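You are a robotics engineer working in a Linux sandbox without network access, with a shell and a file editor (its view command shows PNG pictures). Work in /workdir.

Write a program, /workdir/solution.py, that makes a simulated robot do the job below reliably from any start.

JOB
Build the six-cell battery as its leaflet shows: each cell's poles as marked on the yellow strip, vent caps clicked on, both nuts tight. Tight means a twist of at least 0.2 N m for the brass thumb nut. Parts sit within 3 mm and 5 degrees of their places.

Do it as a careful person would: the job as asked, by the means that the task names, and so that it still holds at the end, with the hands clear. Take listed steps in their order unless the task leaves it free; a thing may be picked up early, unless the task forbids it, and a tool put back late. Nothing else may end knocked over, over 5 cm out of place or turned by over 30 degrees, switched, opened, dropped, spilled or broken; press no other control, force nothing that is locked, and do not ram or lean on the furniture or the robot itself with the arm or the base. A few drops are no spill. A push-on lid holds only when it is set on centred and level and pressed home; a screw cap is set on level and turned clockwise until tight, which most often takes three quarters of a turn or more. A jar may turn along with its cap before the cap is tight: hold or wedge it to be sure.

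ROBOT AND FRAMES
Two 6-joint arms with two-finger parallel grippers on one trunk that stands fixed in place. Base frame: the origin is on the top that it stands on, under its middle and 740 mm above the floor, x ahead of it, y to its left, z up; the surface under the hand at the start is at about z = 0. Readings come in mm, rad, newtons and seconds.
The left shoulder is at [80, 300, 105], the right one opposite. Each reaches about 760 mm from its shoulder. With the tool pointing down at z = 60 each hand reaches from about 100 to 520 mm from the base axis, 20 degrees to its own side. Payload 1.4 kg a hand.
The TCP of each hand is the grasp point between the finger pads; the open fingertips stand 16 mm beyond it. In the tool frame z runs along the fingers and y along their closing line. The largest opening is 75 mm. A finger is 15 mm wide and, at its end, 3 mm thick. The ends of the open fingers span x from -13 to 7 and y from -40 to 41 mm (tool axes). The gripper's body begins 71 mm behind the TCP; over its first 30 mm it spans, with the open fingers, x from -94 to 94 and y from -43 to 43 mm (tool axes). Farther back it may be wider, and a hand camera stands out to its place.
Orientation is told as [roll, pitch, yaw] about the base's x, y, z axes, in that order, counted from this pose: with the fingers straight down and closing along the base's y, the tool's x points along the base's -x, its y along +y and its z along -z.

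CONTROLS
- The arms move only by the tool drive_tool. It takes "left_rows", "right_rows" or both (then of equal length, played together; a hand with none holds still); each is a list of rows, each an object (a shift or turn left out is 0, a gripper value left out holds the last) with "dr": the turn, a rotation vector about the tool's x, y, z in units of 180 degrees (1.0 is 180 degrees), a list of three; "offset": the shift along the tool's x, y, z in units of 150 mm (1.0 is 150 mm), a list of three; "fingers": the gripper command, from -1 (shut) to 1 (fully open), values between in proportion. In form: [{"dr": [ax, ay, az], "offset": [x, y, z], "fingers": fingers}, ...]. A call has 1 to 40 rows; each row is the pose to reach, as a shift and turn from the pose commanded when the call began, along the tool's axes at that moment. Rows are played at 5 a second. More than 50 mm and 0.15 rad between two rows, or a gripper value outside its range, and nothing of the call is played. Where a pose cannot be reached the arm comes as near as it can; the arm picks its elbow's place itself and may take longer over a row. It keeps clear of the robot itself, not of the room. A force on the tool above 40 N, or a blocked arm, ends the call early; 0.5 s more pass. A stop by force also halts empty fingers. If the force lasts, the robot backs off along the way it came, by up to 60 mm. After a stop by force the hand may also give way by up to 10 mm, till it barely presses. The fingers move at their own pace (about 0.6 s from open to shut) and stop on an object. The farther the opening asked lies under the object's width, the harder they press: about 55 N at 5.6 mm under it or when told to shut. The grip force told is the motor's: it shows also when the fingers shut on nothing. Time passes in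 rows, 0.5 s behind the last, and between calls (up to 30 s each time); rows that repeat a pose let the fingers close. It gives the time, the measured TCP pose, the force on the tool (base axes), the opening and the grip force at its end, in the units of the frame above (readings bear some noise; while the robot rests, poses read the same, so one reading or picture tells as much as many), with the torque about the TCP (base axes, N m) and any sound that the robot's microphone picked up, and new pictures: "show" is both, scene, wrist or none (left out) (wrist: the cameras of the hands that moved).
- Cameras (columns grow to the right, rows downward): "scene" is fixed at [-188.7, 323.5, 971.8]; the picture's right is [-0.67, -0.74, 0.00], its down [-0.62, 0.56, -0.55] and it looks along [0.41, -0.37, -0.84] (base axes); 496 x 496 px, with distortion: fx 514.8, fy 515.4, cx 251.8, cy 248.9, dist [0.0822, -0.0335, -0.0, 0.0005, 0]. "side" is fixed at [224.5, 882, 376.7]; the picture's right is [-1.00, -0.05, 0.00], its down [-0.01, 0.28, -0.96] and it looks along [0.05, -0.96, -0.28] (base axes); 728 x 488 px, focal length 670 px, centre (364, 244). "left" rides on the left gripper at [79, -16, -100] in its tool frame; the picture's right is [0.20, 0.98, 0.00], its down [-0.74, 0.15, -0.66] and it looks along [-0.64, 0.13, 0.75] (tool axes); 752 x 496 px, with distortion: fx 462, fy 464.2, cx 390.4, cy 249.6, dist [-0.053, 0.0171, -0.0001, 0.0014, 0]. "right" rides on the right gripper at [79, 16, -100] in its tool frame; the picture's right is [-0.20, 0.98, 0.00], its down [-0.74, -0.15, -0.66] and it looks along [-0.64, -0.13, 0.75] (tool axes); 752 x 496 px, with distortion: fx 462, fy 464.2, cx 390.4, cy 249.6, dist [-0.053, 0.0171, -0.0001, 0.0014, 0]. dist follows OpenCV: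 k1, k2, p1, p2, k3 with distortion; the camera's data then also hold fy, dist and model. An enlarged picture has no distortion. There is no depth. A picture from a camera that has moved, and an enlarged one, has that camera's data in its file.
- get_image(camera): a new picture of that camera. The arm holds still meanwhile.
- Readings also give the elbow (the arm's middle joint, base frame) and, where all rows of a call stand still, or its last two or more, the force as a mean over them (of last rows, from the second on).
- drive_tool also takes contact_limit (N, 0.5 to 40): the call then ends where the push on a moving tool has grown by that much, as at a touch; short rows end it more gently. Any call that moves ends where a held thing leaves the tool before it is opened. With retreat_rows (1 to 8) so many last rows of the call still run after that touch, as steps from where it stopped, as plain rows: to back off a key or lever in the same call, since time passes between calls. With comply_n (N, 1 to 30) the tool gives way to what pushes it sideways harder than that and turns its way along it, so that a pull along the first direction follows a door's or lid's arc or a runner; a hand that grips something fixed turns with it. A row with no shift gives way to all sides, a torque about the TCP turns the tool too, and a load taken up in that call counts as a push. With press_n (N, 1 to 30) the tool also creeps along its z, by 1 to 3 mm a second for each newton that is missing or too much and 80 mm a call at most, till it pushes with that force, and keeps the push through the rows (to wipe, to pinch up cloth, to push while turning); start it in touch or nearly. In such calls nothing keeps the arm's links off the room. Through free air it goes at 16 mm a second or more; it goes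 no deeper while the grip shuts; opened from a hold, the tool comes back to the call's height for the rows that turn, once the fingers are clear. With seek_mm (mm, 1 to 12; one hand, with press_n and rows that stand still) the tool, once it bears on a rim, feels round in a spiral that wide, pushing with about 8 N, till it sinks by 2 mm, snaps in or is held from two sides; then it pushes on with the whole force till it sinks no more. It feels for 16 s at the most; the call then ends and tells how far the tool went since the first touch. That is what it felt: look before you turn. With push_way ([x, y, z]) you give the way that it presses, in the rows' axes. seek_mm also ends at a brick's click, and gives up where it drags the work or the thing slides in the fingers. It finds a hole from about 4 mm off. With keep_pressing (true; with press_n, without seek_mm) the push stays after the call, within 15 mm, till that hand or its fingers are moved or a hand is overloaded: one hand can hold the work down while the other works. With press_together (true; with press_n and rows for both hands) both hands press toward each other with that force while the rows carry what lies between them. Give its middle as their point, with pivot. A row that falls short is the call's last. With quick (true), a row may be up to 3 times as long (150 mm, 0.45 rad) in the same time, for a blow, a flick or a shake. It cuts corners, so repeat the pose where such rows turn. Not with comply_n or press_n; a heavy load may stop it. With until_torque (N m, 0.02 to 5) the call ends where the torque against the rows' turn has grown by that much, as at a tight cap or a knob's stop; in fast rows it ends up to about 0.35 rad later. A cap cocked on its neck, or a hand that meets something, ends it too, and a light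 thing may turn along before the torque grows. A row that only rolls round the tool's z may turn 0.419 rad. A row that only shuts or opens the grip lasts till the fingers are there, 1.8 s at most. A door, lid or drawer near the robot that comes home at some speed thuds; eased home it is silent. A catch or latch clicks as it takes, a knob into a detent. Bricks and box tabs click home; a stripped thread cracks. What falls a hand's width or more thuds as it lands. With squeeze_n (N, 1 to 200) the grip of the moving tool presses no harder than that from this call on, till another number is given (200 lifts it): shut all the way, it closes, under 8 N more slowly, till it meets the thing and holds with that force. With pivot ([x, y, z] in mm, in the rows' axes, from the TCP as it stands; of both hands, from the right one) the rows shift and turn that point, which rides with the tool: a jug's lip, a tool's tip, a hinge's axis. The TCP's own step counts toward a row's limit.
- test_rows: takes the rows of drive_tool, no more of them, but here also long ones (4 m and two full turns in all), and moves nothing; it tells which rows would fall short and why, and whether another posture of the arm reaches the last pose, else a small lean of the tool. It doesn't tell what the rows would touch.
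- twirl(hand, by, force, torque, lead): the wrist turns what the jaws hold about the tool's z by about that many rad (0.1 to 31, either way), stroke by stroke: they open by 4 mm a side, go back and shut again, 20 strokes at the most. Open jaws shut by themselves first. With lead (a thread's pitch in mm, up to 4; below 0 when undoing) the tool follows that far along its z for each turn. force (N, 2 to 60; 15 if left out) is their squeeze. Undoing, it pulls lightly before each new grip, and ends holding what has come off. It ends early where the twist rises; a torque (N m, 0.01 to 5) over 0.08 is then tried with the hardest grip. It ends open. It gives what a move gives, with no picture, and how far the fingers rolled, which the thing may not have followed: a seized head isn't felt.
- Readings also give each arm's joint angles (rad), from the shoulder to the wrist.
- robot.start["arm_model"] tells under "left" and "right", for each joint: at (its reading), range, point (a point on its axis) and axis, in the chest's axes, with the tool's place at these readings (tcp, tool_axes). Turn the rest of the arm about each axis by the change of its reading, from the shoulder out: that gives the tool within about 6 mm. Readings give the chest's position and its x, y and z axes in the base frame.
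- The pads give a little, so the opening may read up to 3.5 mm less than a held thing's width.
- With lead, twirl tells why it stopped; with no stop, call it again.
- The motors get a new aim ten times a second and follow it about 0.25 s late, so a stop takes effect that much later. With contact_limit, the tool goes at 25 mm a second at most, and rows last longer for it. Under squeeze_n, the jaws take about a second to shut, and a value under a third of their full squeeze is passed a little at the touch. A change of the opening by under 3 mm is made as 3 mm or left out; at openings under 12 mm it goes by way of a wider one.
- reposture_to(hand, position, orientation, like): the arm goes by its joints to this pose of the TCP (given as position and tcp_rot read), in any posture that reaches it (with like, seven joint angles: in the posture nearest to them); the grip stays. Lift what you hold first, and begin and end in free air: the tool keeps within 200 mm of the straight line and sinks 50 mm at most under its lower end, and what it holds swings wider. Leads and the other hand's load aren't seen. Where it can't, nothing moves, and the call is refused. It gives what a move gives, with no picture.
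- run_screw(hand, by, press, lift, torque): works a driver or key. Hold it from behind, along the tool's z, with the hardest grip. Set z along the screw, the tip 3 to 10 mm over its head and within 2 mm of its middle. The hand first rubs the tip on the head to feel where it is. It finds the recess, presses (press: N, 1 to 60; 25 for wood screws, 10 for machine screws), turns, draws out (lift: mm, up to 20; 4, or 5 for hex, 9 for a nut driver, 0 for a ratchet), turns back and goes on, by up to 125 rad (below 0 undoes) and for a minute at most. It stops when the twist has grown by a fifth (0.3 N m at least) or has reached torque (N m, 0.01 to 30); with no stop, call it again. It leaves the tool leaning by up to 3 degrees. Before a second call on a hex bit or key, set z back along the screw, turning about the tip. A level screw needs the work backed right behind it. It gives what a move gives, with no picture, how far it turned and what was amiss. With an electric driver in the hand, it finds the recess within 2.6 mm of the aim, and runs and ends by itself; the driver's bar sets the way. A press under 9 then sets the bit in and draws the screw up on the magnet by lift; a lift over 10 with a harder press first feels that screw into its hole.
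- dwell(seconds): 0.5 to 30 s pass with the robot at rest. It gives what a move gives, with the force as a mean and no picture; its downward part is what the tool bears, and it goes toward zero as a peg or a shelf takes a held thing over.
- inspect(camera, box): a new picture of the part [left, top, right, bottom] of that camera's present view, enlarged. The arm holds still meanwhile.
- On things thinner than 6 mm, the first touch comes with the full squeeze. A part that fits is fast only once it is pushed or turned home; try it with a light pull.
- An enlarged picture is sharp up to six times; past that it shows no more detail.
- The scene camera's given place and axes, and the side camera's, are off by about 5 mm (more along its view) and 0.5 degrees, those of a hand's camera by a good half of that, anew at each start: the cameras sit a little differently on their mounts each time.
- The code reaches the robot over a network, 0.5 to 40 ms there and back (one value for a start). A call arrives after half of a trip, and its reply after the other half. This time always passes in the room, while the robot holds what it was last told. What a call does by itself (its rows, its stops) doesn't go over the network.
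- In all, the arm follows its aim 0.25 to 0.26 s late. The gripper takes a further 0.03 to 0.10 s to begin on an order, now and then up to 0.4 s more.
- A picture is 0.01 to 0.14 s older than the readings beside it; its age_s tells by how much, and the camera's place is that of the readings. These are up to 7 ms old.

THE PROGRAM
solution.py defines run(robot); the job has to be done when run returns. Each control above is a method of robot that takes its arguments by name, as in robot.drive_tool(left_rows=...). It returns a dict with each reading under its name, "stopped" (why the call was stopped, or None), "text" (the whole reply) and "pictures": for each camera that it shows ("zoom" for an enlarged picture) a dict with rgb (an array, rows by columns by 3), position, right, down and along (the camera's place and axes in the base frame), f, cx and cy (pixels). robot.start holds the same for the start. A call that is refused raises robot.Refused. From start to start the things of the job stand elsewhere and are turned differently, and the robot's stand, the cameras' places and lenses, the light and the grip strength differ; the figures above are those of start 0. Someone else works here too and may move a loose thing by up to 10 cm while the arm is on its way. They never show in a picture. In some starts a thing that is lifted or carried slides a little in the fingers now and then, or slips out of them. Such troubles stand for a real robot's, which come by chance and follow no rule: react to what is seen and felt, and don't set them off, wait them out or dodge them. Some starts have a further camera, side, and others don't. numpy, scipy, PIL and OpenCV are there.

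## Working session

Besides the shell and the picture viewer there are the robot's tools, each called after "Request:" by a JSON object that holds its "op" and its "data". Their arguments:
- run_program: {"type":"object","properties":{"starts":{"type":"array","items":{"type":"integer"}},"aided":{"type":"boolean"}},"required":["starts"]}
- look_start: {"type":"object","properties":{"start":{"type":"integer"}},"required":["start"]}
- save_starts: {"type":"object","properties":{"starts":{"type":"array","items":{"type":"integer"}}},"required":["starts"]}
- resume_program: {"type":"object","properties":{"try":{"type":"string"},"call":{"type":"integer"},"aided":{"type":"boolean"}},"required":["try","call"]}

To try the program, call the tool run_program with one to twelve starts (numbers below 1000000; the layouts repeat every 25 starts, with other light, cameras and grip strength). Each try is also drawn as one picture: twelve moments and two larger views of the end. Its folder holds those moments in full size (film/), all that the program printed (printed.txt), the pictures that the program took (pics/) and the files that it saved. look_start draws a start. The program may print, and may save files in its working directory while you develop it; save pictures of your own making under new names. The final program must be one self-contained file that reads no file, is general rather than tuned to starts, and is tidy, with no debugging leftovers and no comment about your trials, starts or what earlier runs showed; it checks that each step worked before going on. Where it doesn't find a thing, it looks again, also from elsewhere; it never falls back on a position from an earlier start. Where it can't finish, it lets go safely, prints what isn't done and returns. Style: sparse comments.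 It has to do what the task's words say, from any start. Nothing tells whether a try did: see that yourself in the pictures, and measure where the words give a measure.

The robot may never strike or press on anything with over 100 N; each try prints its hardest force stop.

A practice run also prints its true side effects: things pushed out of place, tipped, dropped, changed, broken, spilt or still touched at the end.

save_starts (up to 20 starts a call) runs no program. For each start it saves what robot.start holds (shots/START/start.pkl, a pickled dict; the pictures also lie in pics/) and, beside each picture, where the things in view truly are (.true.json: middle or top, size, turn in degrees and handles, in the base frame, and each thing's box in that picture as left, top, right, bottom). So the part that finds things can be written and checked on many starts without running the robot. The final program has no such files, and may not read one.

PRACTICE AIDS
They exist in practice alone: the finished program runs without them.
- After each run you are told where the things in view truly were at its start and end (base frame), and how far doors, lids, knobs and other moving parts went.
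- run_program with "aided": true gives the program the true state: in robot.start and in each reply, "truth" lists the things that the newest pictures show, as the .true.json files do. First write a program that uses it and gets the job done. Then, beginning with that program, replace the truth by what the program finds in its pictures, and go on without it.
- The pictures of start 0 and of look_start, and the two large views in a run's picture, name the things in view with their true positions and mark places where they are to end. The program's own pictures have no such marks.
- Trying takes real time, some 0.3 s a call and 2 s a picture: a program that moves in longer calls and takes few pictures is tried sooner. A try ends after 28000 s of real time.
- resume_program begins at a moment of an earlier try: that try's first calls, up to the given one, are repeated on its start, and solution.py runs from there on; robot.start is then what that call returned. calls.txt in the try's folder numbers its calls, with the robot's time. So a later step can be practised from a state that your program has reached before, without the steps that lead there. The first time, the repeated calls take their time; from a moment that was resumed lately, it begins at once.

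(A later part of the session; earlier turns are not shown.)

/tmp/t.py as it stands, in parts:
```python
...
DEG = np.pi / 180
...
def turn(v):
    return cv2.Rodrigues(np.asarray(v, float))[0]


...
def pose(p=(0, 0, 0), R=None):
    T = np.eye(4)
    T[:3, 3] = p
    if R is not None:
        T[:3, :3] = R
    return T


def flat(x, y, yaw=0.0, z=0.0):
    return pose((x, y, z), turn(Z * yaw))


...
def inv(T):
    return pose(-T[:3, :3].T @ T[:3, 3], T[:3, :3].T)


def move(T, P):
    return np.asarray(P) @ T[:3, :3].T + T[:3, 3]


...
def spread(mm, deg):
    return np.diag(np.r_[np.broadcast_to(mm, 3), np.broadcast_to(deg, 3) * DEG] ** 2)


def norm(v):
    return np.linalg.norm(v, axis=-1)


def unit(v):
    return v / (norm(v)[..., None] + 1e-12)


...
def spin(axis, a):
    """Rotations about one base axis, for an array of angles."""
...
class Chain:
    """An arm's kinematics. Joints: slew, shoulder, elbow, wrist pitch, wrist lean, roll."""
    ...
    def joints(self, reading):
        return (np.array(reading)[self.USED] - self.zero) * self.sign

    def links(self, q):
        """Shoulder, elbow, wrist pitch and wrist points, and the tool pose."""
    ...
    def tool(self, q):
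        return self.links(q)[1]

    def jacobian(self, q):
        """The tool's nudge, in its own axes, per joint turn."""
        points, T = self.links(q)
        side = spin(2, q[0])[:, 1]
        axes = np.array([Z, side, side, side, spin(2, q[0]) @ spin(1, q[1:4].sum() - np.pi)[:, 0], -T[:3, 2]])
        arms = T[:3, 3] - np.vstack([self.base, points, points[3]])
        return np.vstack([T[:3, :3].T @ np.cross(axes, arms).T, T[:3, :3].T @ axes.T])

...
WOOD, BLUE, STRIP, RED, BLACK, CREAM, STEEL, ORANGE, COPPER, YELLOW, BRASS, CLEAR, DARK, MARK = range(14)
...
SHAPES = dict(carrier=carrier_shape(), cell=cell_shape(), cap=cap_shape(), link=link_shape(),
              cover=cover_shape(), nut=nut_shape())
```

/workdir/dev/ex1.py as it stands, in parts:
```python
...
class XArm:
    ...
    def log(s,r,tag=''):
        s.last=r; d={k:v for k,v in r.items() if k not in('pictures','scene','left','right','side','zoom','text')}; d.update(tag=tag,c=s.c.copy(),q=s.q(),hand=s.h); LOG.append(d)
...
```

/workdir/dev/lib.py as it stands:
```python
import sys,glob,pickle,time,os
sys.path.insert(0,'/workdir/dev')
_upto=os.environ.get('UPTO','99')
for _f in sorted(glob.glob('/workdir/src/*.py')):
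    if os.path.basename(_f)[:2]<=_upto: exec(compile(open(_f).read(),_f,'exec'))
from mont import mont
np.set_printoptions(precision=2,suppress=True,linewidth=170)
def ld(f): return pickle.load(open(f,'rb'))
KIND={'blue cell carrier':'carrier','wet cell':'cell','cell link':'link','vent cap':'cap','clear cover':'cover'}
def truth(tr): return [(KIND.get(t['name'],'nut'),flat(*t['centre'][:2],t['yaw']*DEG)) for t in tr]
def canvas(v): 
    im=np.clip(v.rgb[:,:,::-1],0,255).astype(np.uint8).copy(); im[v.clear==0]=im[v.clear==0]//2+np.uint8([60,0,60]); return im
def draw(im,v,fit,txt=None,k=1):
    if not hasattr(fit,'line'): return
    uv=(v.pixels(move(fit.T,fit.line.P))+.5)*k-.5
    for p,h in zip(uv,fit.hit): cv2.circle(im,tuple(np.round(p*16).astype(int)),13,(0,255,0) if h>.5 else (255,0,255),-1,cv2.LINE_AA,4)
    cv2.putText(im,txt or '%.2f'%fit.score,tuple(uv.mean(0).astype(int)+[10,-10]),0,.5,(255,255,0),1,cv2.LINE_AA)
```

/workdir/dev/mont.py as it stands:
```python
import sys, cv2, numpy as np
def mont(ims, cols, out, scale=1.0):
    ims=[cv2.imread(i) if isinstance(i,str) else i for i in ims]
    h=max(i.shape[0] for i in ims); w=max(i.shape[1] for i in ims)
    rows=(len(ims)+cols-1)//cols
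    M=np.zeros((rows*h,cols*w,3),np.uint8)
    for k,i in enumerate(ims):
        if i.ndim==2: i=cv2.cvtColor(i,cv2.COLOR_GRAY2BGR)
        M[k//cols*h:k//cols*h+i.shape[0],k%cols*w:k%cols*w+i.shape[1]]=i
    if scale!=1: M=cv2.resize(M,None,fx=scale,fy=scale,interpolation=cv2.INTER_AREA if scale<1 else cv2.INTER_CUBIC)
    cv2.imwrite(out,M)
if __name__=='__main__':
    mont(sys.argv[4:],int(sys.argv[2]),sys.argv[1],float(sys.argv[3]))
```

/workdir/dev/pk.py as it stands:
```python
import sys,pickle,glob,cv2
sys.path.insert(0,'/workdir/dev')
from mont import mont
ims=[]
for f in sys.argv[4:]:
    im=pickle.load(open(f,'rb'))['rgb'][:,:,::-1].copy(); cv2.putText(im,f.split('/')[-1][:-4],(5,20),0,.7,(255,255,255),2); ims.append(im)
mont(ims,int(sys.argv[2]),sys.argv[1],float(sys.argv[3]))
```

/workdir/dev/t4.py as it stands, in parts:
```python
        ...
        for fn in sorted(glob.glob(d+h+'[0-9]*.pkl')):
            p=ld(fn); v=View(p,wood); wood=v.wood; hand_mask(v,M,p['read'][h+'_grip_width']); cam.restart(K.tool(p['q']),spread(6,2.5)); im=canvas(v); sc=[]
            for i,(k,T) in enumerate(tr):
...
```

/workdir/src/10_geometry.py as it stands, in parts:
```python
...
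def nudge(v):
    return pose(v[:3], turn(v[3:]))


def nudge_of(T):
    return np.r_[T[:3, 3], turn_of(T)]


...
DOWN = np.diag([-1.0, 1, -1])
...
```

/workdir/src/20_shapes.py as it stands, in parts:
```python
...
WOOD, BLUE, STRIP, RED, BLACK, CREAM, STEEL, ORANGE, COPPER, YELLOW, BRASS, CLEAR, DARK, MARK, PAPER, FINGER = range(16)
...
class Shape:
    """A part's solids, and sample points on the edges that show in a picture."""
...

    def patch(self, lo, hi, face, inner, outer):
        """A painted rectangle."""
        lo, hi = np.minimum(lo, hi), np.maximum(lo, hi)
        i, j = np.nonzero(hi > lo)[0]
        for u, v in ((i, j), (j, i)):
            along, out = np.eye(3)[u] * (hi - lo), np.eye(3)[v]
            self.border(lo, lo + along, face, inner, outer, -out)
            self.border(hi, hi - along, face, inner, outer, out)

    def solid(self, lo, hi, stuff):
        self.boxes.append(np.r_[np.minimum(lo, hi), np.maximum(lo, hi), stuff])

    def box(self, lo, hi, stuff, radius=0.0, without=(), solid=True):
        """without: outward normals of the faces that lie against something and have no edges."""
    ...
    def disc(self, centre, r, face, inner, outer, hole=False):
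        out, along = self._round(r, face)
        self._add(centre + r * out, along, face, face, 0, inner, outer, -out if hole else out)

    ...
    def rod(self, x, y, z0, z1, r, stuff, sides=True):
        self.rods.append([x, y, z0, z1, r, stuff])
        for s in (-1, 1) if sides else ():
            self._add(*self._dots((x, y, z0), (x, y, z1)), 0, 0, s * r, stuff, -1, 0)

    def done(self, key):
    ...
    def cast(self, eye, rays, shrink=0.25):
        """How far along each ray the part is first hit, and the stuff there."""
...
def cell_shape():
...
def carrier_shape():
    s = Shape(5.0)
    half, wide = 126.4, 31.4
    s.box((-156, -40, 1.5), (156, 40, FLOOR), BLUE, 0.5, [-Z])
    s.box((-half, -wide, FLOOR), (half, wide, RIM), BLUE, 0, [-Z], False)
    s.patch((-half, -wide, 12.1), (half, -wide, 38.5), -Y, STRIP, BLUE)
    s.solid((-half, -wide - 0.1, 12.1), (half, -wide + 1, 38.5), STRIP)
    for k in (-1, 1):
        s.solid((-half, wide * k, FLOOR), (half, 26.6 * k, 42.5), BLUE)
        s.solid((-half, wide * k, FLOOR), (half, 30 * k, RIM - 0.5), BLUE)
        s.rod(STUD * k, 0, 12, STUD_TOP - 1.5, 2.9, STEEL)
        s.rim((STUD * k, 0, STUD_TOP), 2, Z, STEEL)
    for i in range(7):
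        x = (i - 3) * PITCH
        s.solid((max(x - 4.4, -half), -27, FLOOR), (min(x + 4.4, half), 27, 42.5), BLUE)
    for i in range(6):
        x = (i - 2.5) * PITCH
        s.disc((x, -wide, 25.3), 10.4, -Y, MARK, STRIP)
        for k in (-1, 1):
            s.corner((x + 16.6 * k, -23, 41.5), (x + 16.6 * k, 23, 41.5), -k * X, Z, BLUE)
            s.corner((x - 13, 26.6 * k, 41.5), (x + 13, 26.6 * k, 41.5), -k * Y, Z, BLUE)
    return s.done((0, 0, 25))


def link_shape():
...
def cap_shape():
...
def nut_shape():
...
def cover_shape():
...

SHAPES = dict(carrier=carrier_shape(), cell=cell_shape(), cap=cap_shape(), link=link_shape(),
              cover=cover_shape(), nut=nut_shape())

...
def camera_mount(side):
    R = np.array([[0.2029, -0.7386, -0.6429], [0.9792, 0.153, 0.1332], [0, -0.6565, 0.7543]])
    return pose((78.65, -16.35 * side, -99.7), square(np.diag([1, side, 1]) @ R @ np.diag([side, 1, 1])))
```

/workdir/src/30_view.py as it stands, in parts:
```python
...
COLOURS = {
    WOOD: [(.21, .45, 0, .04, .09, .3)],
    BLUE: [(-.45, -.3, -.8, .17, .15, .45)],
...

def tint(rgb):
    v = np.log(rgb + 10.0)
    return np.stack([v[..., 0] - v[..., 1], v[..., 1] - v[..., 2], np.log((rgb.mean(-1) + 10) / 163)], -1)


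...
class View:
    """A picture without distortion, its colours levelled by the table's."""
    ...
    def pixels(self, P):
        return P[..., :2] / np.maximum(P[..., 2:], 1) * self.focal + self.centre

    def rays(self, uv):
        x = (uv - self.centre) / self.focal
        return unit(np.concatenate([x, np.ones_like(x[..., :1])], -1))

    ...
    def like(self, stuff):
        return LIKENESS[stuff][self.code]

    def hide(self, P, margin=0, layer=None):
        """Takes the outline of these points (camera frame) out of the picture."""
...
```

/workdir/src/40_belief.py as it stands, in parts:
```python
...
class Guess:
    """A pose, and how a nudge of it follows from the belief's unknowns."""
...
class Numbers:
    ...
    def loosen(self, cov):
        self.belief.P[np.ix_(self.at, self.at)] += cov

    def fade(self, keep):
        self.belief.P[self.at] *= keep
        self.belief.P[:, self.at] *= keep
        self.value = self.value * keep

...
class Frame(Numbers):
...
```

```bash
cd /workdir
cd dev; export OMP_NUM_THREADS=1 OPENBLAS_NUM_THREADS=1; cat > col1.py <<'E'
from lib import *
S={}; rng=np.random.default_rng(0)
def label(v,things,tag):
    h,w=v.clear.shape; D=np.full((h,w),np.inf); L=np.full((h,w),-1); K=np.full((h,w),-1); names=list(SHAPES)
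    for k,T,good in things:
        sh=SHAPES[k]; C=np.array([[x,y,z] for x in(sh.lo[0],sh.hi[0]) for y in(sh.lo[1],sh.hi[1]) for z in(sh.lo[2],sh.hi[2])]); Pc=move(T,C)
        if Pc[:,2].min()<5: continue
        u=v.pixels(Pc); a=np.clip(u.min(0),0,v.size).astype(int); b=np.clip(u.max(0)+1,0,v.size).astype(int)
        if (b-a).min()<2: continue
        uv=np.mgrid[a[0]:b[0],a[1]:b[1]].reshape(2,-1).T; d,s=sh.cast(inv(T)[:3,3],v.rays(uv)@T[:3,:3]); ok=d<D[uv[:,1],uv[:,0]]; uv=uv[ok]; D[uv[:,1],uv[:,0]]=d[ok]; L[uv[:,1],uv[:,0]]=s[ok] if good else -1
    t=tint(v.rgb)
    for m in np.unique(L[L>=0]):
        ok=cv2.erode(np.uint8(L==m),np.ones((3,3)))&v.clear; x=t[ok>0]
        if len(x)>10: S.setdefault(m,[]).append(x[rng.choice(len(x),min(len(x),300))])
for st in range(12):
    d=f'/workdir/runs/008_start{st}/'; tr=truth(ld(d+'truth.pkl')); wood=View(ld(d+'sceneA.pkl'),None).wood
    for fn in sorted(glob.glob(d+'tA*.pkl'))[::2]+sorted(glob.glob(d+'tB*.pkl'))[1::2]:
        v=View(ld(fn),wood); I=inv(v.given); th=[]
        for i,(k,T) in enumerate(tr):
            u=v.pixels(move(I@T,SHAPES[k].middle))
            if (u<-40).any() or (u>v.size+40).any(): continue
            f=Fit(v,SHAPES[k],I@T,spread([7,7,3],[.7,.7,1])); th.append((k,f.T,f.score>.72))
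        label(v,th,fn)
R=ld('armerr.pkl'); old=ld('mounts.pkl')
for (st,h),L in R.items():
    tr=truth(ld(f'/workdir/runs/007_start{st}/truth.pkl')); wood=None
    for fn,q,c,T,cov,sc,F in L:
        if len(sc)<3: continue
        p=ld(fn); v=View(p,wood); wood=v.wood; M=old[st,h]; v.clear[415:]=0; fm=np.ones_like(v.clear)
        for side in(-1,1):
            for P in FINGER_PIECES: v.hide(move(inv(M),(P+(0,37.5,0))*(1,side,1)),3); v.hide(move(inv(M),(P+(0,37.5,0))*(1,side,1)),0,fm)
        x=tint(v.rgb)[:400][cv2.erode(1-fm,np.ones((15,15)))[:400]>0]; S.setdefault(FINGER,[]).append(x[rng.choice(len(x),300)])
        I=inv(T@M); label(v,[(k,I@f,norm(move(I@f,SHAPES[k].middle))<400) for (k,_),f in zip(tr,F)],fn)
pickle.dump(S,open('colours.pkl','wb'))
E
time python3 col1.py; cat > col2.py <<'E'
from lib import *
S=ld('colours.pkl'); N='WOOD BLUE STRIP RED BLACK CREAM STEEL ORANGE COPPER YELLOW BRASS CLEAR DARK MARK PAPER FINGER'.split(); ims=[]
for m in sorted(S):
    x=np.vstack(S[m]); im=np.zeros((220,440,3),np.uint8)
    rng=[(-.9,1.9),(-.8,2.6),(-2.4,.8)]
    for k,(a,b) in enumerate(((0,1),(2,1) if m in(STRIP,YELLOW,CREAM,STEEL,FINGER,BLACK) else (2,0))):
        H=np.histogram2d(x[:,b],x[:,a],220,[rng[b],rng[a]])[0]; H=cv2.GaussianBlur(H,(0,0),.7); im[:,k*220:k*220+220]=(255*(H/H.max())**.4)[...,None]
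        f=lambda v,i:(v-rng[i][0])/(rng[i][1]-rng[i][0])*220
        for bl in COLOURS[m]: cv2.ellipse(im,(int(f(bl[a],a))+k*220,int(f(bl[b],b))),(int(f(bl[3+a]*2.65+rng[a][0],a)),int(f(bl[3+b]*2.65+rng[b][0],b))),0,0,360,(0,200,0))
    mem=np.max([1/(1+((((x-b[:3])/b[3:])**2).sum(1)/7)**3) for b in np.array(COLOURS[m])],0)
    cv2.putText(im,N[m]+' %.2f'%mem.mean(),(5,15),0,.5,(0,255,255)); cv2.rectangle(im,(0,0),(439,219),(90,90,90)); ims.append(im)
    print(N[m],len(x),*[np.percentile(x[:,k],[3,16,50,84,97]) for k in range(3)])
mont(ims,4,'m1.png',1)
E
python3 col2.py
```

```text
BLUE 31800 [-0.39 -0.33 -0.25 -0.15 -0.05] [-0.29 -0.24 -0.19 -0.11  0.04] [-1.56 -1.21 -0.77 -0.42 -0.27]
STRIP 10641 [0.14 0.22 0.3  0.44 0.88] [0.25 0.36 0.79 1.36 1.63] [-1.3  -0.67 -0.46 -0.33 -0.22]
RED 30522 [0.65 0.89 1.16 1.36 1.51] [0.1  0.14 0.23 0.46 0.58] [-1.01 -0.67 -0.41 -0.23 -0.08]
BLACK 38200 [-0.    0.03  0.06  0.18  0.22] [0.02 0.05 0.09 0.3  0.42] [-1.65 -1.38 -1.09 -0.79 -0.45]
CREAM 33881 [0.05 0.08 0.15 0.19 0.23] [0.19 0.23 0.34 0.41 0.49] [-0.62 -0.34  0.01  0.25  0.43]
STEEL 42729 [-0.1   0.05  0.13  0.21  0.34] [-0.07  0.08  0.19  0.33  0.43] [-1.01 -0.62 -0.34 -0.12  0.33]
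ORANGE 21758 [0.43 0.68 0.76 0.81 0.86] [0.44 0.77 1.   1.23 1.41] [-0.84 -0.63 -0.34 -0.06  0.07]
COPPER 21399 [0.2  0.37 0.58 0.68 0.77] [0.33 0.44 0.56 0.72 0.91] [-1.   -0.79 -0.55 -0.3   0.16]
YELLOW 9988 [0.09 0.21 0.25 0.31 0.34] [0.77 1.19 1.57 1.83 2.1 ] [-0.67 -0.47 -0.12  0.1   0.22]
FINGER 30600 [0.05 0.08 0.14 0.19 0.21] [0.1  0.15 0.24 0.32 0.37] [-1.46 -1.34 -1.08 -0.84 -0.63]
real	1m1.268s
user	0m54.623s
sys	0m6.305s
```

View /workdir/dev/m1.png

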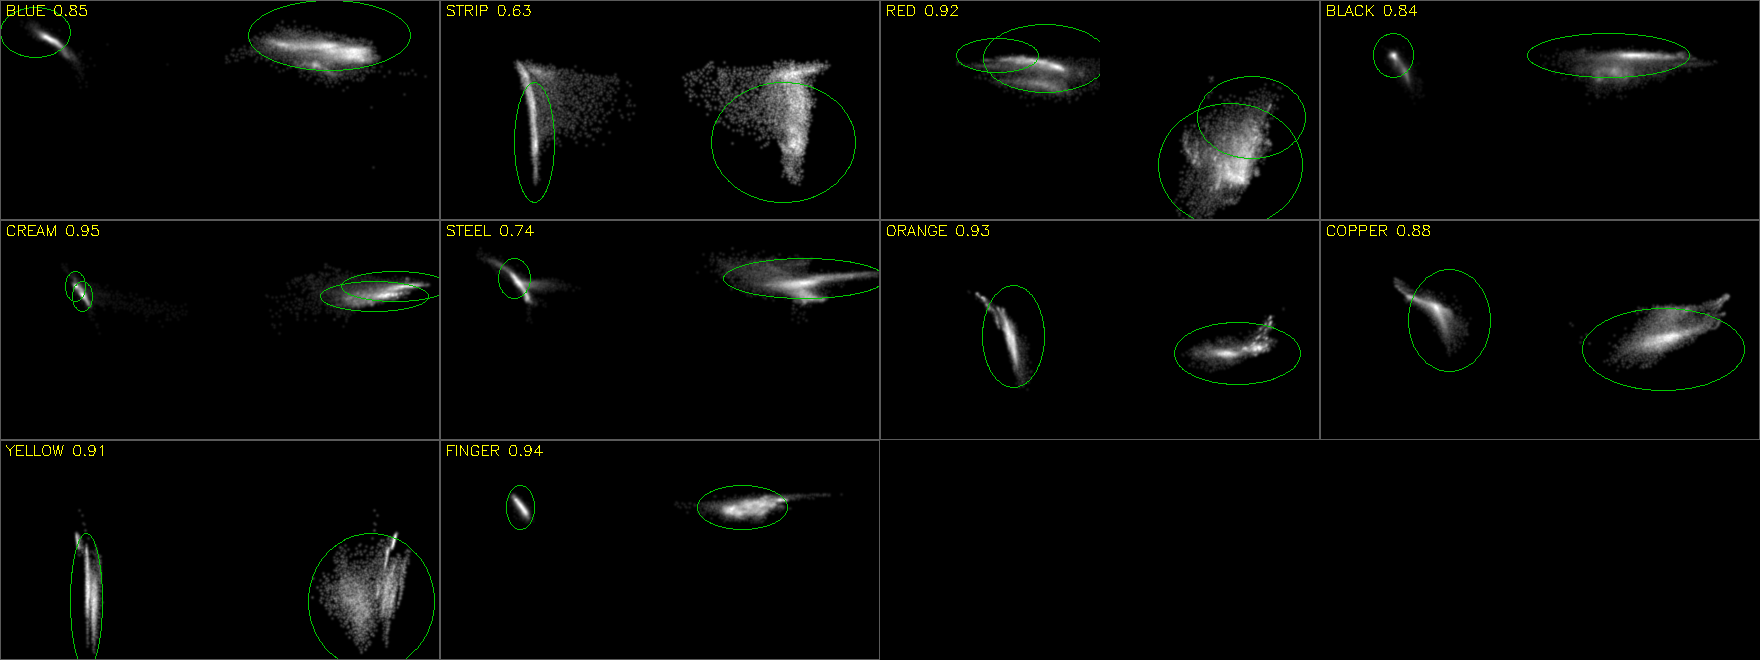

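```bash
cd /workdir; python3 - <<'E'
p='src/30_view.py'; s=open(p).read()
a=s.index('    WOOD: [('); b=s.index('}\n\n\ndef tint')
s=s[:a]+'''    WOOD: [(.215, .45, 0, .03, .06, .3)],
    BLUE: [(-.27, -.19, -.8, .09, .08, .45)],
    STRIP: [(.28, 1.3, -.5, .06, .3, .3)],
    RED: [(1.17, .22, -.45, .2, .13, .3), (.7, .12, -.25, .15, .08, .25)],
    BLACK: [(.05, .08, -1.1, .05, .06, .33), (.17, .28, -1.3, .06, .1, .27)],
    CREAM: [(.07, .23, .2, .035, .05, .25), (.17, .39, -.1, .04, .06, .3)],
    STEEL: [(.08, .13, -.3, .08, .09, .45), (.2, .33, -.45, .06, .06, .25)],
    ORANGE: [(.76, 1.0, -.35, .07, .22, .3), (.55, .55, 0, .08, .1, .15)],
    COPPER: [(.6, .62, -.6, .1, .16, .3), (.37, .42, -.3, .06, .07, .35)],
    YELLOW: [(.25, 1.6, -.2, .055, .3, .32), (.12, .9, .15, .035, .1, .15)],
    BRASS: [(.35, 1.1, -.8, .08, .22, .4), (.24, .95, .1, .06, .13, .25)],
    CLEAR: [(.1, .22, 0, .04, .06, .3)],
    DARK: [(.15, .3, -1.4, .2, .4, .45)],
    MARK: [(1.1, .3, -.7, .25, .2, .35), (.15, .25, -1.5, .12, .2, .4)],
    PAPER: [(.03, .06, .2, .035, .05, .25)],
    FINGER: [(.13, .25, -1.15, .07, .12, .25)],
'''+s[b:]
open(p,'w').write(s)
E
cd dev; cat > leaf.py <<'E'
from lib import *
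from scipy.optimize import least_squares
ims=[]
for st in range(25):
    s=ld(f'/workdir/shots/{st}/start.pkl'); v=View(s['pictures']['scene'],None); im=canvas(v)
    m=np.uint8(v.like(PAPER)>.5); m=cv2.morphologyEx(m,cv2.MORPH_CLOSE,np.ones((3,3))); n,L,S,C=cv2.connectedComponentsWithStats(m)
    r=v.rays(C)@v.given[:3,:3].T; P=v.given[:3,3]+r*((130-v.given[2,3])/r[:,2:]); k=np.argmax(S[:,4]*(P[:,0]>480)*(P[:,1]<250)*(np.arange(n)>0))
    hull=cv2.convexHull(np.argwhere(L==k)[:,::-1].astype(np.int32)); q=cv2.approxPolyN(hull,4)[0].astype(float) if hasattr(cv2,'approxPolyN') else None
    def corners(x): return v.pixels(move(inv(v.given)@flat(x[0],x[1],x[2])@pose(R=turn(Y*x[3])),[[0,-x[4]/2,0],[0,x[4]/2,0],[0,x[4]/2,x[5]],[0,-x[4]/2,x[5]]]))
    b=min((least_squares(lambda x:(corners(x)-np.roll(q[::d],i,0)).ravel(),[520,P[k,1],0,.6,430,300]) for i in range(4) for d in(1,-1)),key=lambda r:r.cost+1e4*(r.x[4]<0 or r.x[5]<0 or abs(r.x[2])>.7))
    if b.cost<15: print(st,b.x*[1,1,57.3,57.3,1,1],'%.1f'%b.cost,P[k])
    if st==0: print(np.percentile(tint(v.rgb)[L==k],[5,50,95],axis=0))
E
python3 leaf.py;  python3 pk.py m1.png 3 0.8 ../runs/007_start0/grip?.pkl ../runs/008_start0/sideA.pkl
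```

```text
[[ 0.05  0.13 -0.21]
 [ 0.07  0.15  0.18]
 [ 0.09  0.16  0.24]]
1 [ 543.06 -202.4    -0.15   29.58  431.75  305.14] 1.5 [ 643.66 -186.87  130.  ]
4 [537.48 -90.3    4.58  29.47 413.46 302.01] 2.3 [631.31 -78.93 130.  ]
5 [1586.57 -299.87  -16.91   21.1   214.15  151.36] 7.4 [1371.76 -188.62  130.  ]
9 [ 539.14 -266.46    0.93   27.71  432.12  307.18] 0.2 [ 647.27 -252.8   130.  ]
10 [539.37 -49.86  -2.62  29.45 430.66 304.45] 14.5 [648.72 -45.83 130.  ]
13 [ 549.41 -140.66    0.82  -11.27  305.    369.97] 0.7 [ 692.83 -151.84  130.  ]
```

View /workdir/dev/m1.png

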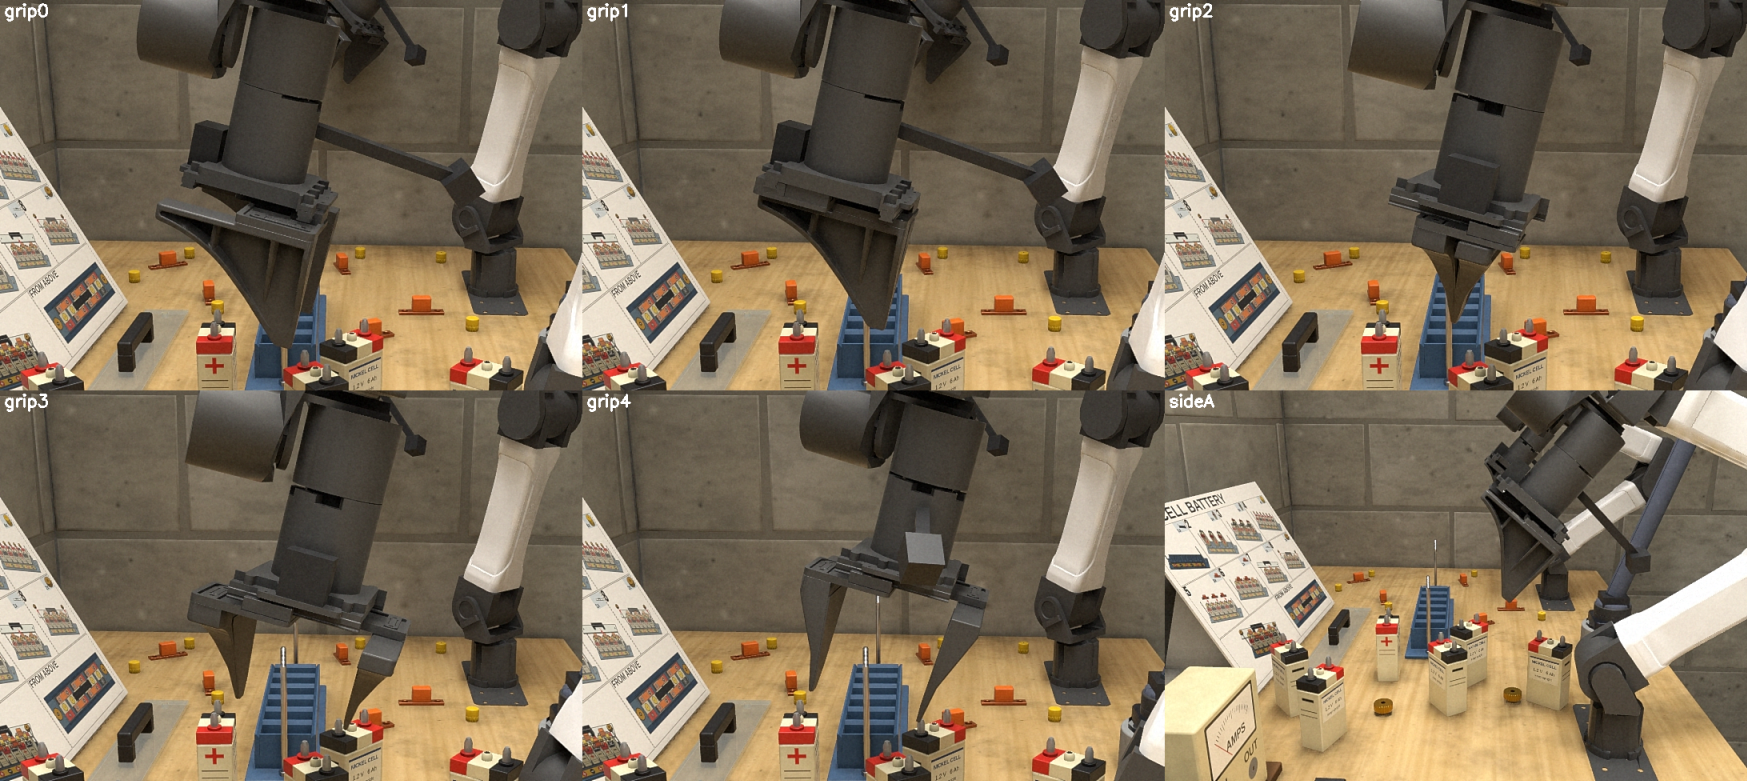

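```bash
cd /workdir; cat >> src/20_shapes.py <<'E'


def beads(*stops):
    """Balls (x, y, z, radius) strung closely along a line of such balls."""
    stops = np.array(stops, float)
    counts = [int(norm(b[:3] - a[:3]) / (a[3] + b[3] + 3) * 1.4) + 1 for a, b in zip(stops, stops[1:])]
    return np.vstack([np.linspace(a, b, n, endpoint=False) for a, b, n in zip(stops, stops[1:], counts)] + [stops[-1]])


FINGER_BALLS = np.vstack([beads((4.5, 1.4, 14.6, 1.5), (2.5, 4, -11, 4), (-3, 13, -52, 12)),
                          beads((-3.5, 1.4, 14.6, 1.5), (-15, 2.3, 1.5, 2.5), (-46, 5, -35, 5), (-76, 11, -60, 11)),
                          beads((-6, 3, -2, 3), (-28, 12, -50, 12)), [(-50, 12, -56, 11)]])


def hand_balls(side):
    rails = [beads((x, -34, -74, 15), (x, 34, -74, 15)) for x in (-76, -44, -12)]
    return np.vstack(rails + [beads((-44, 0, -105, 34), (-44, 0, -190, 34)), [(-78, 0, -98, 20)],
                              beads((0, -4 * side, -108, 10), (62, -14 * side, -107, 10)), [(85, -17 * side, -107, 21)]])


POLE_BALLS = beads((-20, 0, 15, 58), (-25, 0, 85, 42), (-250, 0, 620, 30))
E
cd dev; cat > t8.py <<'E'
from lib import *
for st in(0,):
    L=ld(f'/workdir/runs/007_start{st}/log.pkl'); s0=ld(f'/workdir/shots/{st}/start.pkl')
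    for h in('left','right'):
        K=Chain(s0['arm_model'][h],s0['chest position']); l=[d for d in L if d['hand']==h]; E=[];Tq=[]
        for d in l:
            R=K.tool(d['q'])[:3,:3]; Tq.append(K.jacobian(d['q']).T@np.r_[R.T@d[h+'_wrist_force']/1000,R.T@d[h+'_wrist_torque']]); E.append(d['c']-d['q'])
        E=np.array(E);Tq=np.array(Tq); print(h,np.array([np.polyfit(E[:,j],Tq[:,j],1)[0] for j in range(6)]),np.array([np.corrcoef(E[:,j],Tq[:,j])[0,1] for j in range(6)]))
def balls(K,q,side,w):
    p,T=K.links(q); F=FINGER_BALLS+(0,w/2,0,0); H=np.vstack([F,F*(1,-1,1,1),hand_balls(side)]); H=np.c_[move(T,H[:,:3]),H[:,3]]
    s=spin(2,q[0]); a=s@spin(1,q[1]+q[2]); d=unit(p[3]-p[2]); fw=s@spin(1,q[1:4].sum())@-X
    crank=p[1]-60*a[:,0]
    return np.vstack([H,beads((*K.base[:2],30,48),(*p[0],45),(*(p[0]*.7+p[1]*.3),34),(*p[1],44),(*crank,46),(*(crank*.7+p[2]*.3),38),(*p[2],42),(*(p[3]+fw*35-d*25),40),(*(p[3]+fw*62),39))])
def show(p,Bs):
    v=View(p,None); im=canvas(v)
    for B in Bs:
        P=move(inv(v.given),B[:,:3])
        for u,r,z in zip(v.pixels(P),B[:,3]/P[:,2]*v.focal[0],P[:,2]):
            if z>50: cv2.circle(im,tuple(u.astype(int)),int(r),(0,255,0),1,cv2.LINE_AA)
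    return im
ims=[]; s0=ld('../shots/0/start.pkl'); K={h:Chain(s0['arm_model'][h],s0['chest position']) for h in('left','right')}
for n,w in(('grip0',75),('grip3',75)):
    p=ld(f'../runs/007_start0/{n}.pkl'); ims.append(show(p,[balls(K['left'],p['q']+np.array([-1.55,-.1,-.16,-.85,2,-4.3])*DEG,1,w)])[:,130:626])
for st,n in((0,'sceneB'),(4,'sceneA'),(5,'sceneB'),(10,'sceneA')):
    p=ld(f'../runs/008_start{st}/{n}.pkl'); ims.append(show(p,[POLE_BALLS]+[balls(K[h],K[h].joints(p['read'][h+'_joint angles']),s,37) for h,s in(('left',1),('right',-1))]))
mont(ims,3,'m1.png',1.1)
E
python3 t8.py
```

```text
left [-16.86  14.64 -45.25  20.11  -0.22  -2.96] [-0.39  0.45 -0.93  0.45 -0.02 -0.4 ]
right [-69.16 -37.65 -46.29  -2.7   -9.2   -9.93] [-0.99 -0.51 -0.9  -0.14 -0.96 -0.95]
```

View /workdir/dev/m1.png

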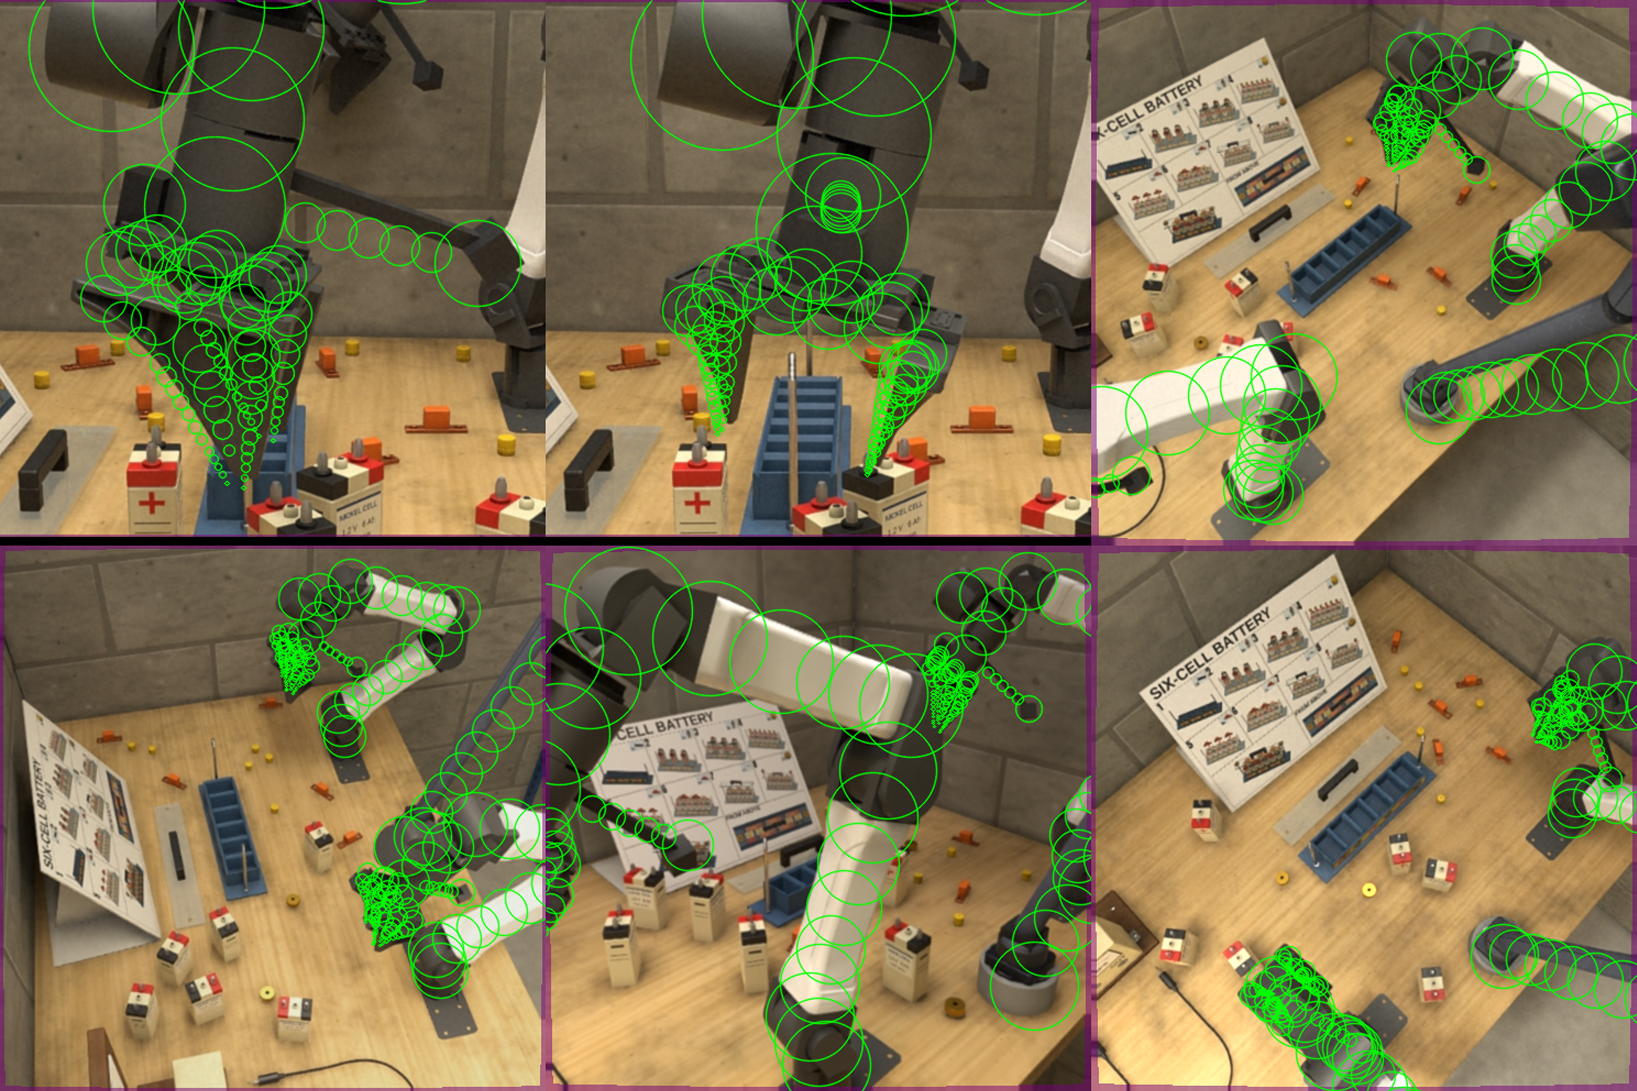

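```bash
cd /workdir; python3 - <<'E'
p='src/20_shapes.py'; s=open(p).read()
s=s.replace("beads((0, -4 * side, -108, 10), (62, -14 * side, -107, 10))","beads((-5, -4 * side, -120, 11), (62, -14 * side, -110, 10))")
s=s.replace("POLE_BALLS = beads((-20, 0, 15, 58), (-25, 0, 85, 42), (-250, 0, 620, 30))","POLE_BALLS = beads((-2, 0, 15, 60), (-5, 0, 85, 44), (-150, 0, 620, 32))")
s=s.replace("""    s.patch((-half, -wide, 12.1), (half, -wide, 38.5), -Y, STRIP, BLUE)
    s.solid((-half, -wide - 0.1, 12.1), (half, -wide + 1, 38.5), STRIP)
""","").replace("""        s.disc((x, -wide, 25.3), 10.4, -Y, MARK, STRIP)
""","")
a=s.index("    def patch("); b=s.index("    def solid(")
s=s[:a]+s[b:]
s=s.replace('''SHAPES = dict(carrier=carrier_shape(), cell=cell_shape(), cap=cap_shape(), link=link_shape(),
              cover=cover_shape(), nut=nut_shape())''','''def leaflet_shape():
    s = Shape(10.0)
    s.box((0, -215.5, 0), (2, 215.5, 305), PAPER)
    s.rod(1, 0, 0, 1, 1, PAPER, False)
    return s.done((0, 0, 152))


SHAPES = dict(carrier=carrier_shape(), cell=cell_shape(), cap=cap_shape(), link=link_shape(),
              cover=cover_shape(), nut=nut_shape(), leaflet=leaflet_shape())''')
s=s.replace("    s.rod(1, 0, 0, 1, 1, PAPER, False)\n","")
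open(p,'w').write(s)
E
cat > src/50_arm.py <<'E'


# ---------------------------------------------------------------- one arm

class Arm:
    """Where an arm truly is, as learnt from pictures, and how far its joints trail their commands."""
    STIFF = np.array([80, 80, 80, 10, 10, 10]) * 1000.0
    SLACK = spread(0.5, 0.15)
    MIDDLE = np.array([0, 0.2, 1.3, 1.1, 0, 0])

    def __init__(self, belief, start, name):
        self.name, self.side = name, 1 if name == 'left' else -1
        self.chain = Chain(start['arm_model'][name], start['chest position'])
        self.stand = Frame(belief, pose(self.chain.base), spread((6, 6, 3), (0.7, 0.7, 0.3)))
        self.bend = Numbers(belief, np.diag(np.r_[0.008, 0.008, 0.008, 0.04, 0.04, 0.05, [0.004] * 6] ** 2))
        self.tip = Frame(belief, np.eye(4), spread((0.4, 0.4, 1), 0.15))
        self.slack = Frame(belief, np.eye(4), self.SLACK)
        self.mount = Frame(belief, camera_mount(self.side), spread(2.6, 0.25))
        self.body = hand_balls(self.side)
        self.band = np.array([6, 15, 14, 13, 11, 10]) * 1e-3
        self.bias = np.zeros(6)
        self.q, self.held, self.opening = None, None, 75.0
        self.read(start)
        self.aimed = self.q.copy()

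    def read(self, reply):
        get = lambda key: reply[f'{self.name}_{key}']
        roll, pitch, yaw = get('tcp_rot')
        q = self.chain.solve(pose(get('position'), spin(2, yaw) @ spin(1, pitch) @ spin(0, roll) @ DOWN))[0]
        rough = self.chain.joints(get('joint angles'))
        q = q if abs(q - rough).max() < 0.02 else rough
        if self.q is not None and abs(q - self.q).max() > 2e-4:
            keep = np.exp(-norm(q - self.q) / 0.6 - 0.15)
            self.slack.fade(keep)
            self.slack.T = nudge(keep * nudge_of(self.slack.T))
            self.slack.loosen((1 - keep ** 2) * self.SLACK)
        self.q, self.width = q, get('grip_width')
        self.force, self.torque = np.array(get('wrist_force')), np.array(get('wrist_torque'))

    def bent(self, q):
        return self.bend.value[:6] + self.bend.value[6:] * (q - self.MIDDLE)

    def links(self, q):
        points, T = self.chain.links(q + self.bent(q))
        stand = self.stand.T @ pose(-self.chain.base)
        return move(stand, points), stand @ T @ self.tip.T @ self.slack.T

    def where(self, q=None):
        return self.links(self.q if q is None else q)[1]

    def solve(self, T):
        q, room = self.chain.solve(pose(self.chain.base) @ inv(self.stand.T) @ T @ inv(self.tip.T @ self.slack.T))
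        inside = self.chain.room(q)
        q = q - self.bent(q)
        return q, np.minimum(self.chain.room(q), np.where(room < inside, room, 9))

    def guess(self):
        q = self.q + self.bent(self.q)
        J = self.chain.jacobian(q)
        joints = Guess(self.chain.tool(q), np.c_[J, J * (self.q - self.MIDDLE)] @ self.bend.A)
        return self.stand.guess() @ pose(-self.chain.base) @ joints @ self.tip.guess() @ self.slack.guess()

    def camera(self):
        return self.guess() @ self.mount.guess()

    def balls(self, q, opening):
        """Balls that fill the hand and then the arm, for each row of joint angles: middles and radii."""
        points, T = self.links(np.atleast_2d(q))
        finger = FINGER_BALLS + (0, opening / 2, 0, 0)
        hand = np.vstack([finger, finger * (1, -1, 1, 1), self.body])
        shoulder, elbow, wrist, knuckle = points[:, None].swapaxes(0, 2)
        shoulder, elbow, wrist, knuckle = (p.swapaxes(0, 1) for p in (shoulder, elbow, wrist, knuckle))
        q = np.atleast_2d(q)
        ahead = lambda a: (spin(2, q[:, 0]) @ spin(1, a) @ -X)[:, None]
        crank, motor = elbow + 60 * ahead(q[:, 1] + q[:, 2]), ahead(q[:, 1:4].sum(1))
        t = np.linspace(0, 1, 6)[:, None]
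        parts = [hand[:, :3] @ T[:, :3, :3].swapaxes(1, 2) + T[:, None, :3, 3], knuckle + 62 * motor,
                 (2 * knuckle + wrist) / 3 + 35 * motor, crank + t * (wrist - crank), shoulder + t * (elbow - shoulder)]
        return np.concatenate(parts, 1), np.r_[hand[:, 3], 39, 40, 46, 40, 38, 38, 38, 43, 45, 38, 35, 35, 38, 44]

    def strain(self, q, force, point=np.zeros(3)):
        """How far the commands must lead the joints for a force (N, base axes) at a point of the tool."""
        local = self.chain.tool(q)[:3, :3].T @ force
        return self.chain.jacobian(q).T @ np.r_[local, np.cross(point, local)] / self.STIFF

    def sag(self, q):
        if self.held is None:
            return self.bias
        return self.bias + self.strain(q, Z * WEIGHT[self.held.kind], move(self.held.T, self.held.shape.middle))

    def commands(self, Q):
        """Commands that lead a run of joint angles by each joint's friction."""
        lead, rows = np.clip(self.aimed - self.q - self.sag(self.q), -self.band, self.band), []
        for before, q in zip([self.q, *Q], Q):
            lead = np.clip(lead + 4 * (q - before), -self.band, self.band)
            rows.append(q + self.sag(q) + lead)
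        return np.array(rows)

    def learn_friction(self, moved):
        way = np.sign(moved) * (abs(moved) > 0.003)
        miss = np.clip(self.aimed - self.q - self.sag(self.q) - way * self.band, -0.012, 0.012) * abs(way)
        self.bias = self.bias + 0.3 * miss
        self.band = np.clip(self.band + 0.12 * way * miss, 0.003, 0.03)

    def rows(self, C):
        here = inv(self.chain.tool(self.aimed))
        steps = [nudge_of(here @ T) for T in self.chain.tool(C)]
        fingers = float(np.clip(self.opening / 37.5 - 1, -1, 1))
        return [dict(offset=(s[:3] / 150).tolist(), dr=(s[3:] / np.pi).tolist(), fingers=fingers) for s in steps]

    def gaps(self, Q):
        """Shifts (mm) and turns (rad) of the tool between rows of joint angles."""
        T = self.chain.tool(Q)
        cos = (np.einsum('nij,nij->n', T[1:, :3, :3], T[:-1, :3, :3]) - 1) / 2
        return norm(np.diff(T[:, :3, 3], axis=0)), np.arccos(np.clip(cos, -1, 1))

    def paced(self, Q, speed=1.0):
        """A path from here, cut into rows, gentle at both ends."""
        Q = np.vstack([self.q, Q])
        Q = np.vstack([np.linspace(a, b, 6, endpoint=False) for a, b in zip(Q, Q[1:])] + [Q[-1]])
        mm, rad = self.gaps(Q)
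        s = np.r_[0, np.cumsum(np.maximum.reduce([mm / 40, rad / 0.125, abs(np.diff(Q, axis=0)).max(1) / 0.16]))]
        for n in range(2, 999):
            steps = np.minimum(np.minimum(0.3 * np.arange(1, n + 1), 0.12 * 1.7 ** np.arange(n)[::-1]), speed)
            if steps.sum() >= s[-1]:
                at = np.cumsum(steps) * s[-1] / steps.sum()
                return np.array([np.interp(at, s, column) for column in Q.T]).T
E
python3 - <<'E'
p='/workdir/src/50_arm.py'; s=open(p).read()
s=s.replace("""        shoulder, elbow, wrist, knuckle = points[:, None].swapaxes(0, 2)
        shoulder, elbow, wrist, knuckle = (p.swapaxes(0, 1) for p in (shoulder, elbow, wrist, knuckle))
        q = np.atleast_2d(q)
""","""        shoulder, elbow, wrist, knuckle = points[:, :, None]
""").replace("        points, T = self.links(np.atleast_2d(q))\n","        q = np.atleast_2d(q)\n        points, T = self.links(q)\n")
open(p,'w').write(s)
E
grep -n "points = np.stack" -B6 -A6 src/10_geometry.py | head -30
```

```text
122-        """Shoulder, elbow, wrist pitch and wrist points, and the tool pose."""
123-        a, b, c, d, e, g = np.moveaxis(q, -1, 0)
124-        r = np.cumsum([self.OUT + 0 * a, self.UPPER * np.sin(b),
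125-                       self.FORE * np.sin(b + c) - self.CRANK * np.cos(b + c), self.WRIST * np.sin(b + c + d)], 0)
126-        z = np.cumsum([0 * a, self.UPPER * np.cos(b),
127-                       self.FORE * np.cos(b + c) + self.CRANK * np.sin(b + c), self.WRIST * np.cos(b + c + d)], 0)
128:        points = np.stack([r * np.cos(a), r * np.sin(a), z], -1) + self.base
129-        T = np.zeros(np.shape(a) + (4, 4))
130-        T[..., :3, :3] = spin(2, a) @ spin(1, b + c + d - np.pi) @ spin(0, e) @ spin(2, g) @ DOWN
131-        T[..., :3, 3] = points[3] + T[..., :3, :3] @ self.TIP
132-        T[..., 3, 3] = 1
133-        return points, T
134-
```

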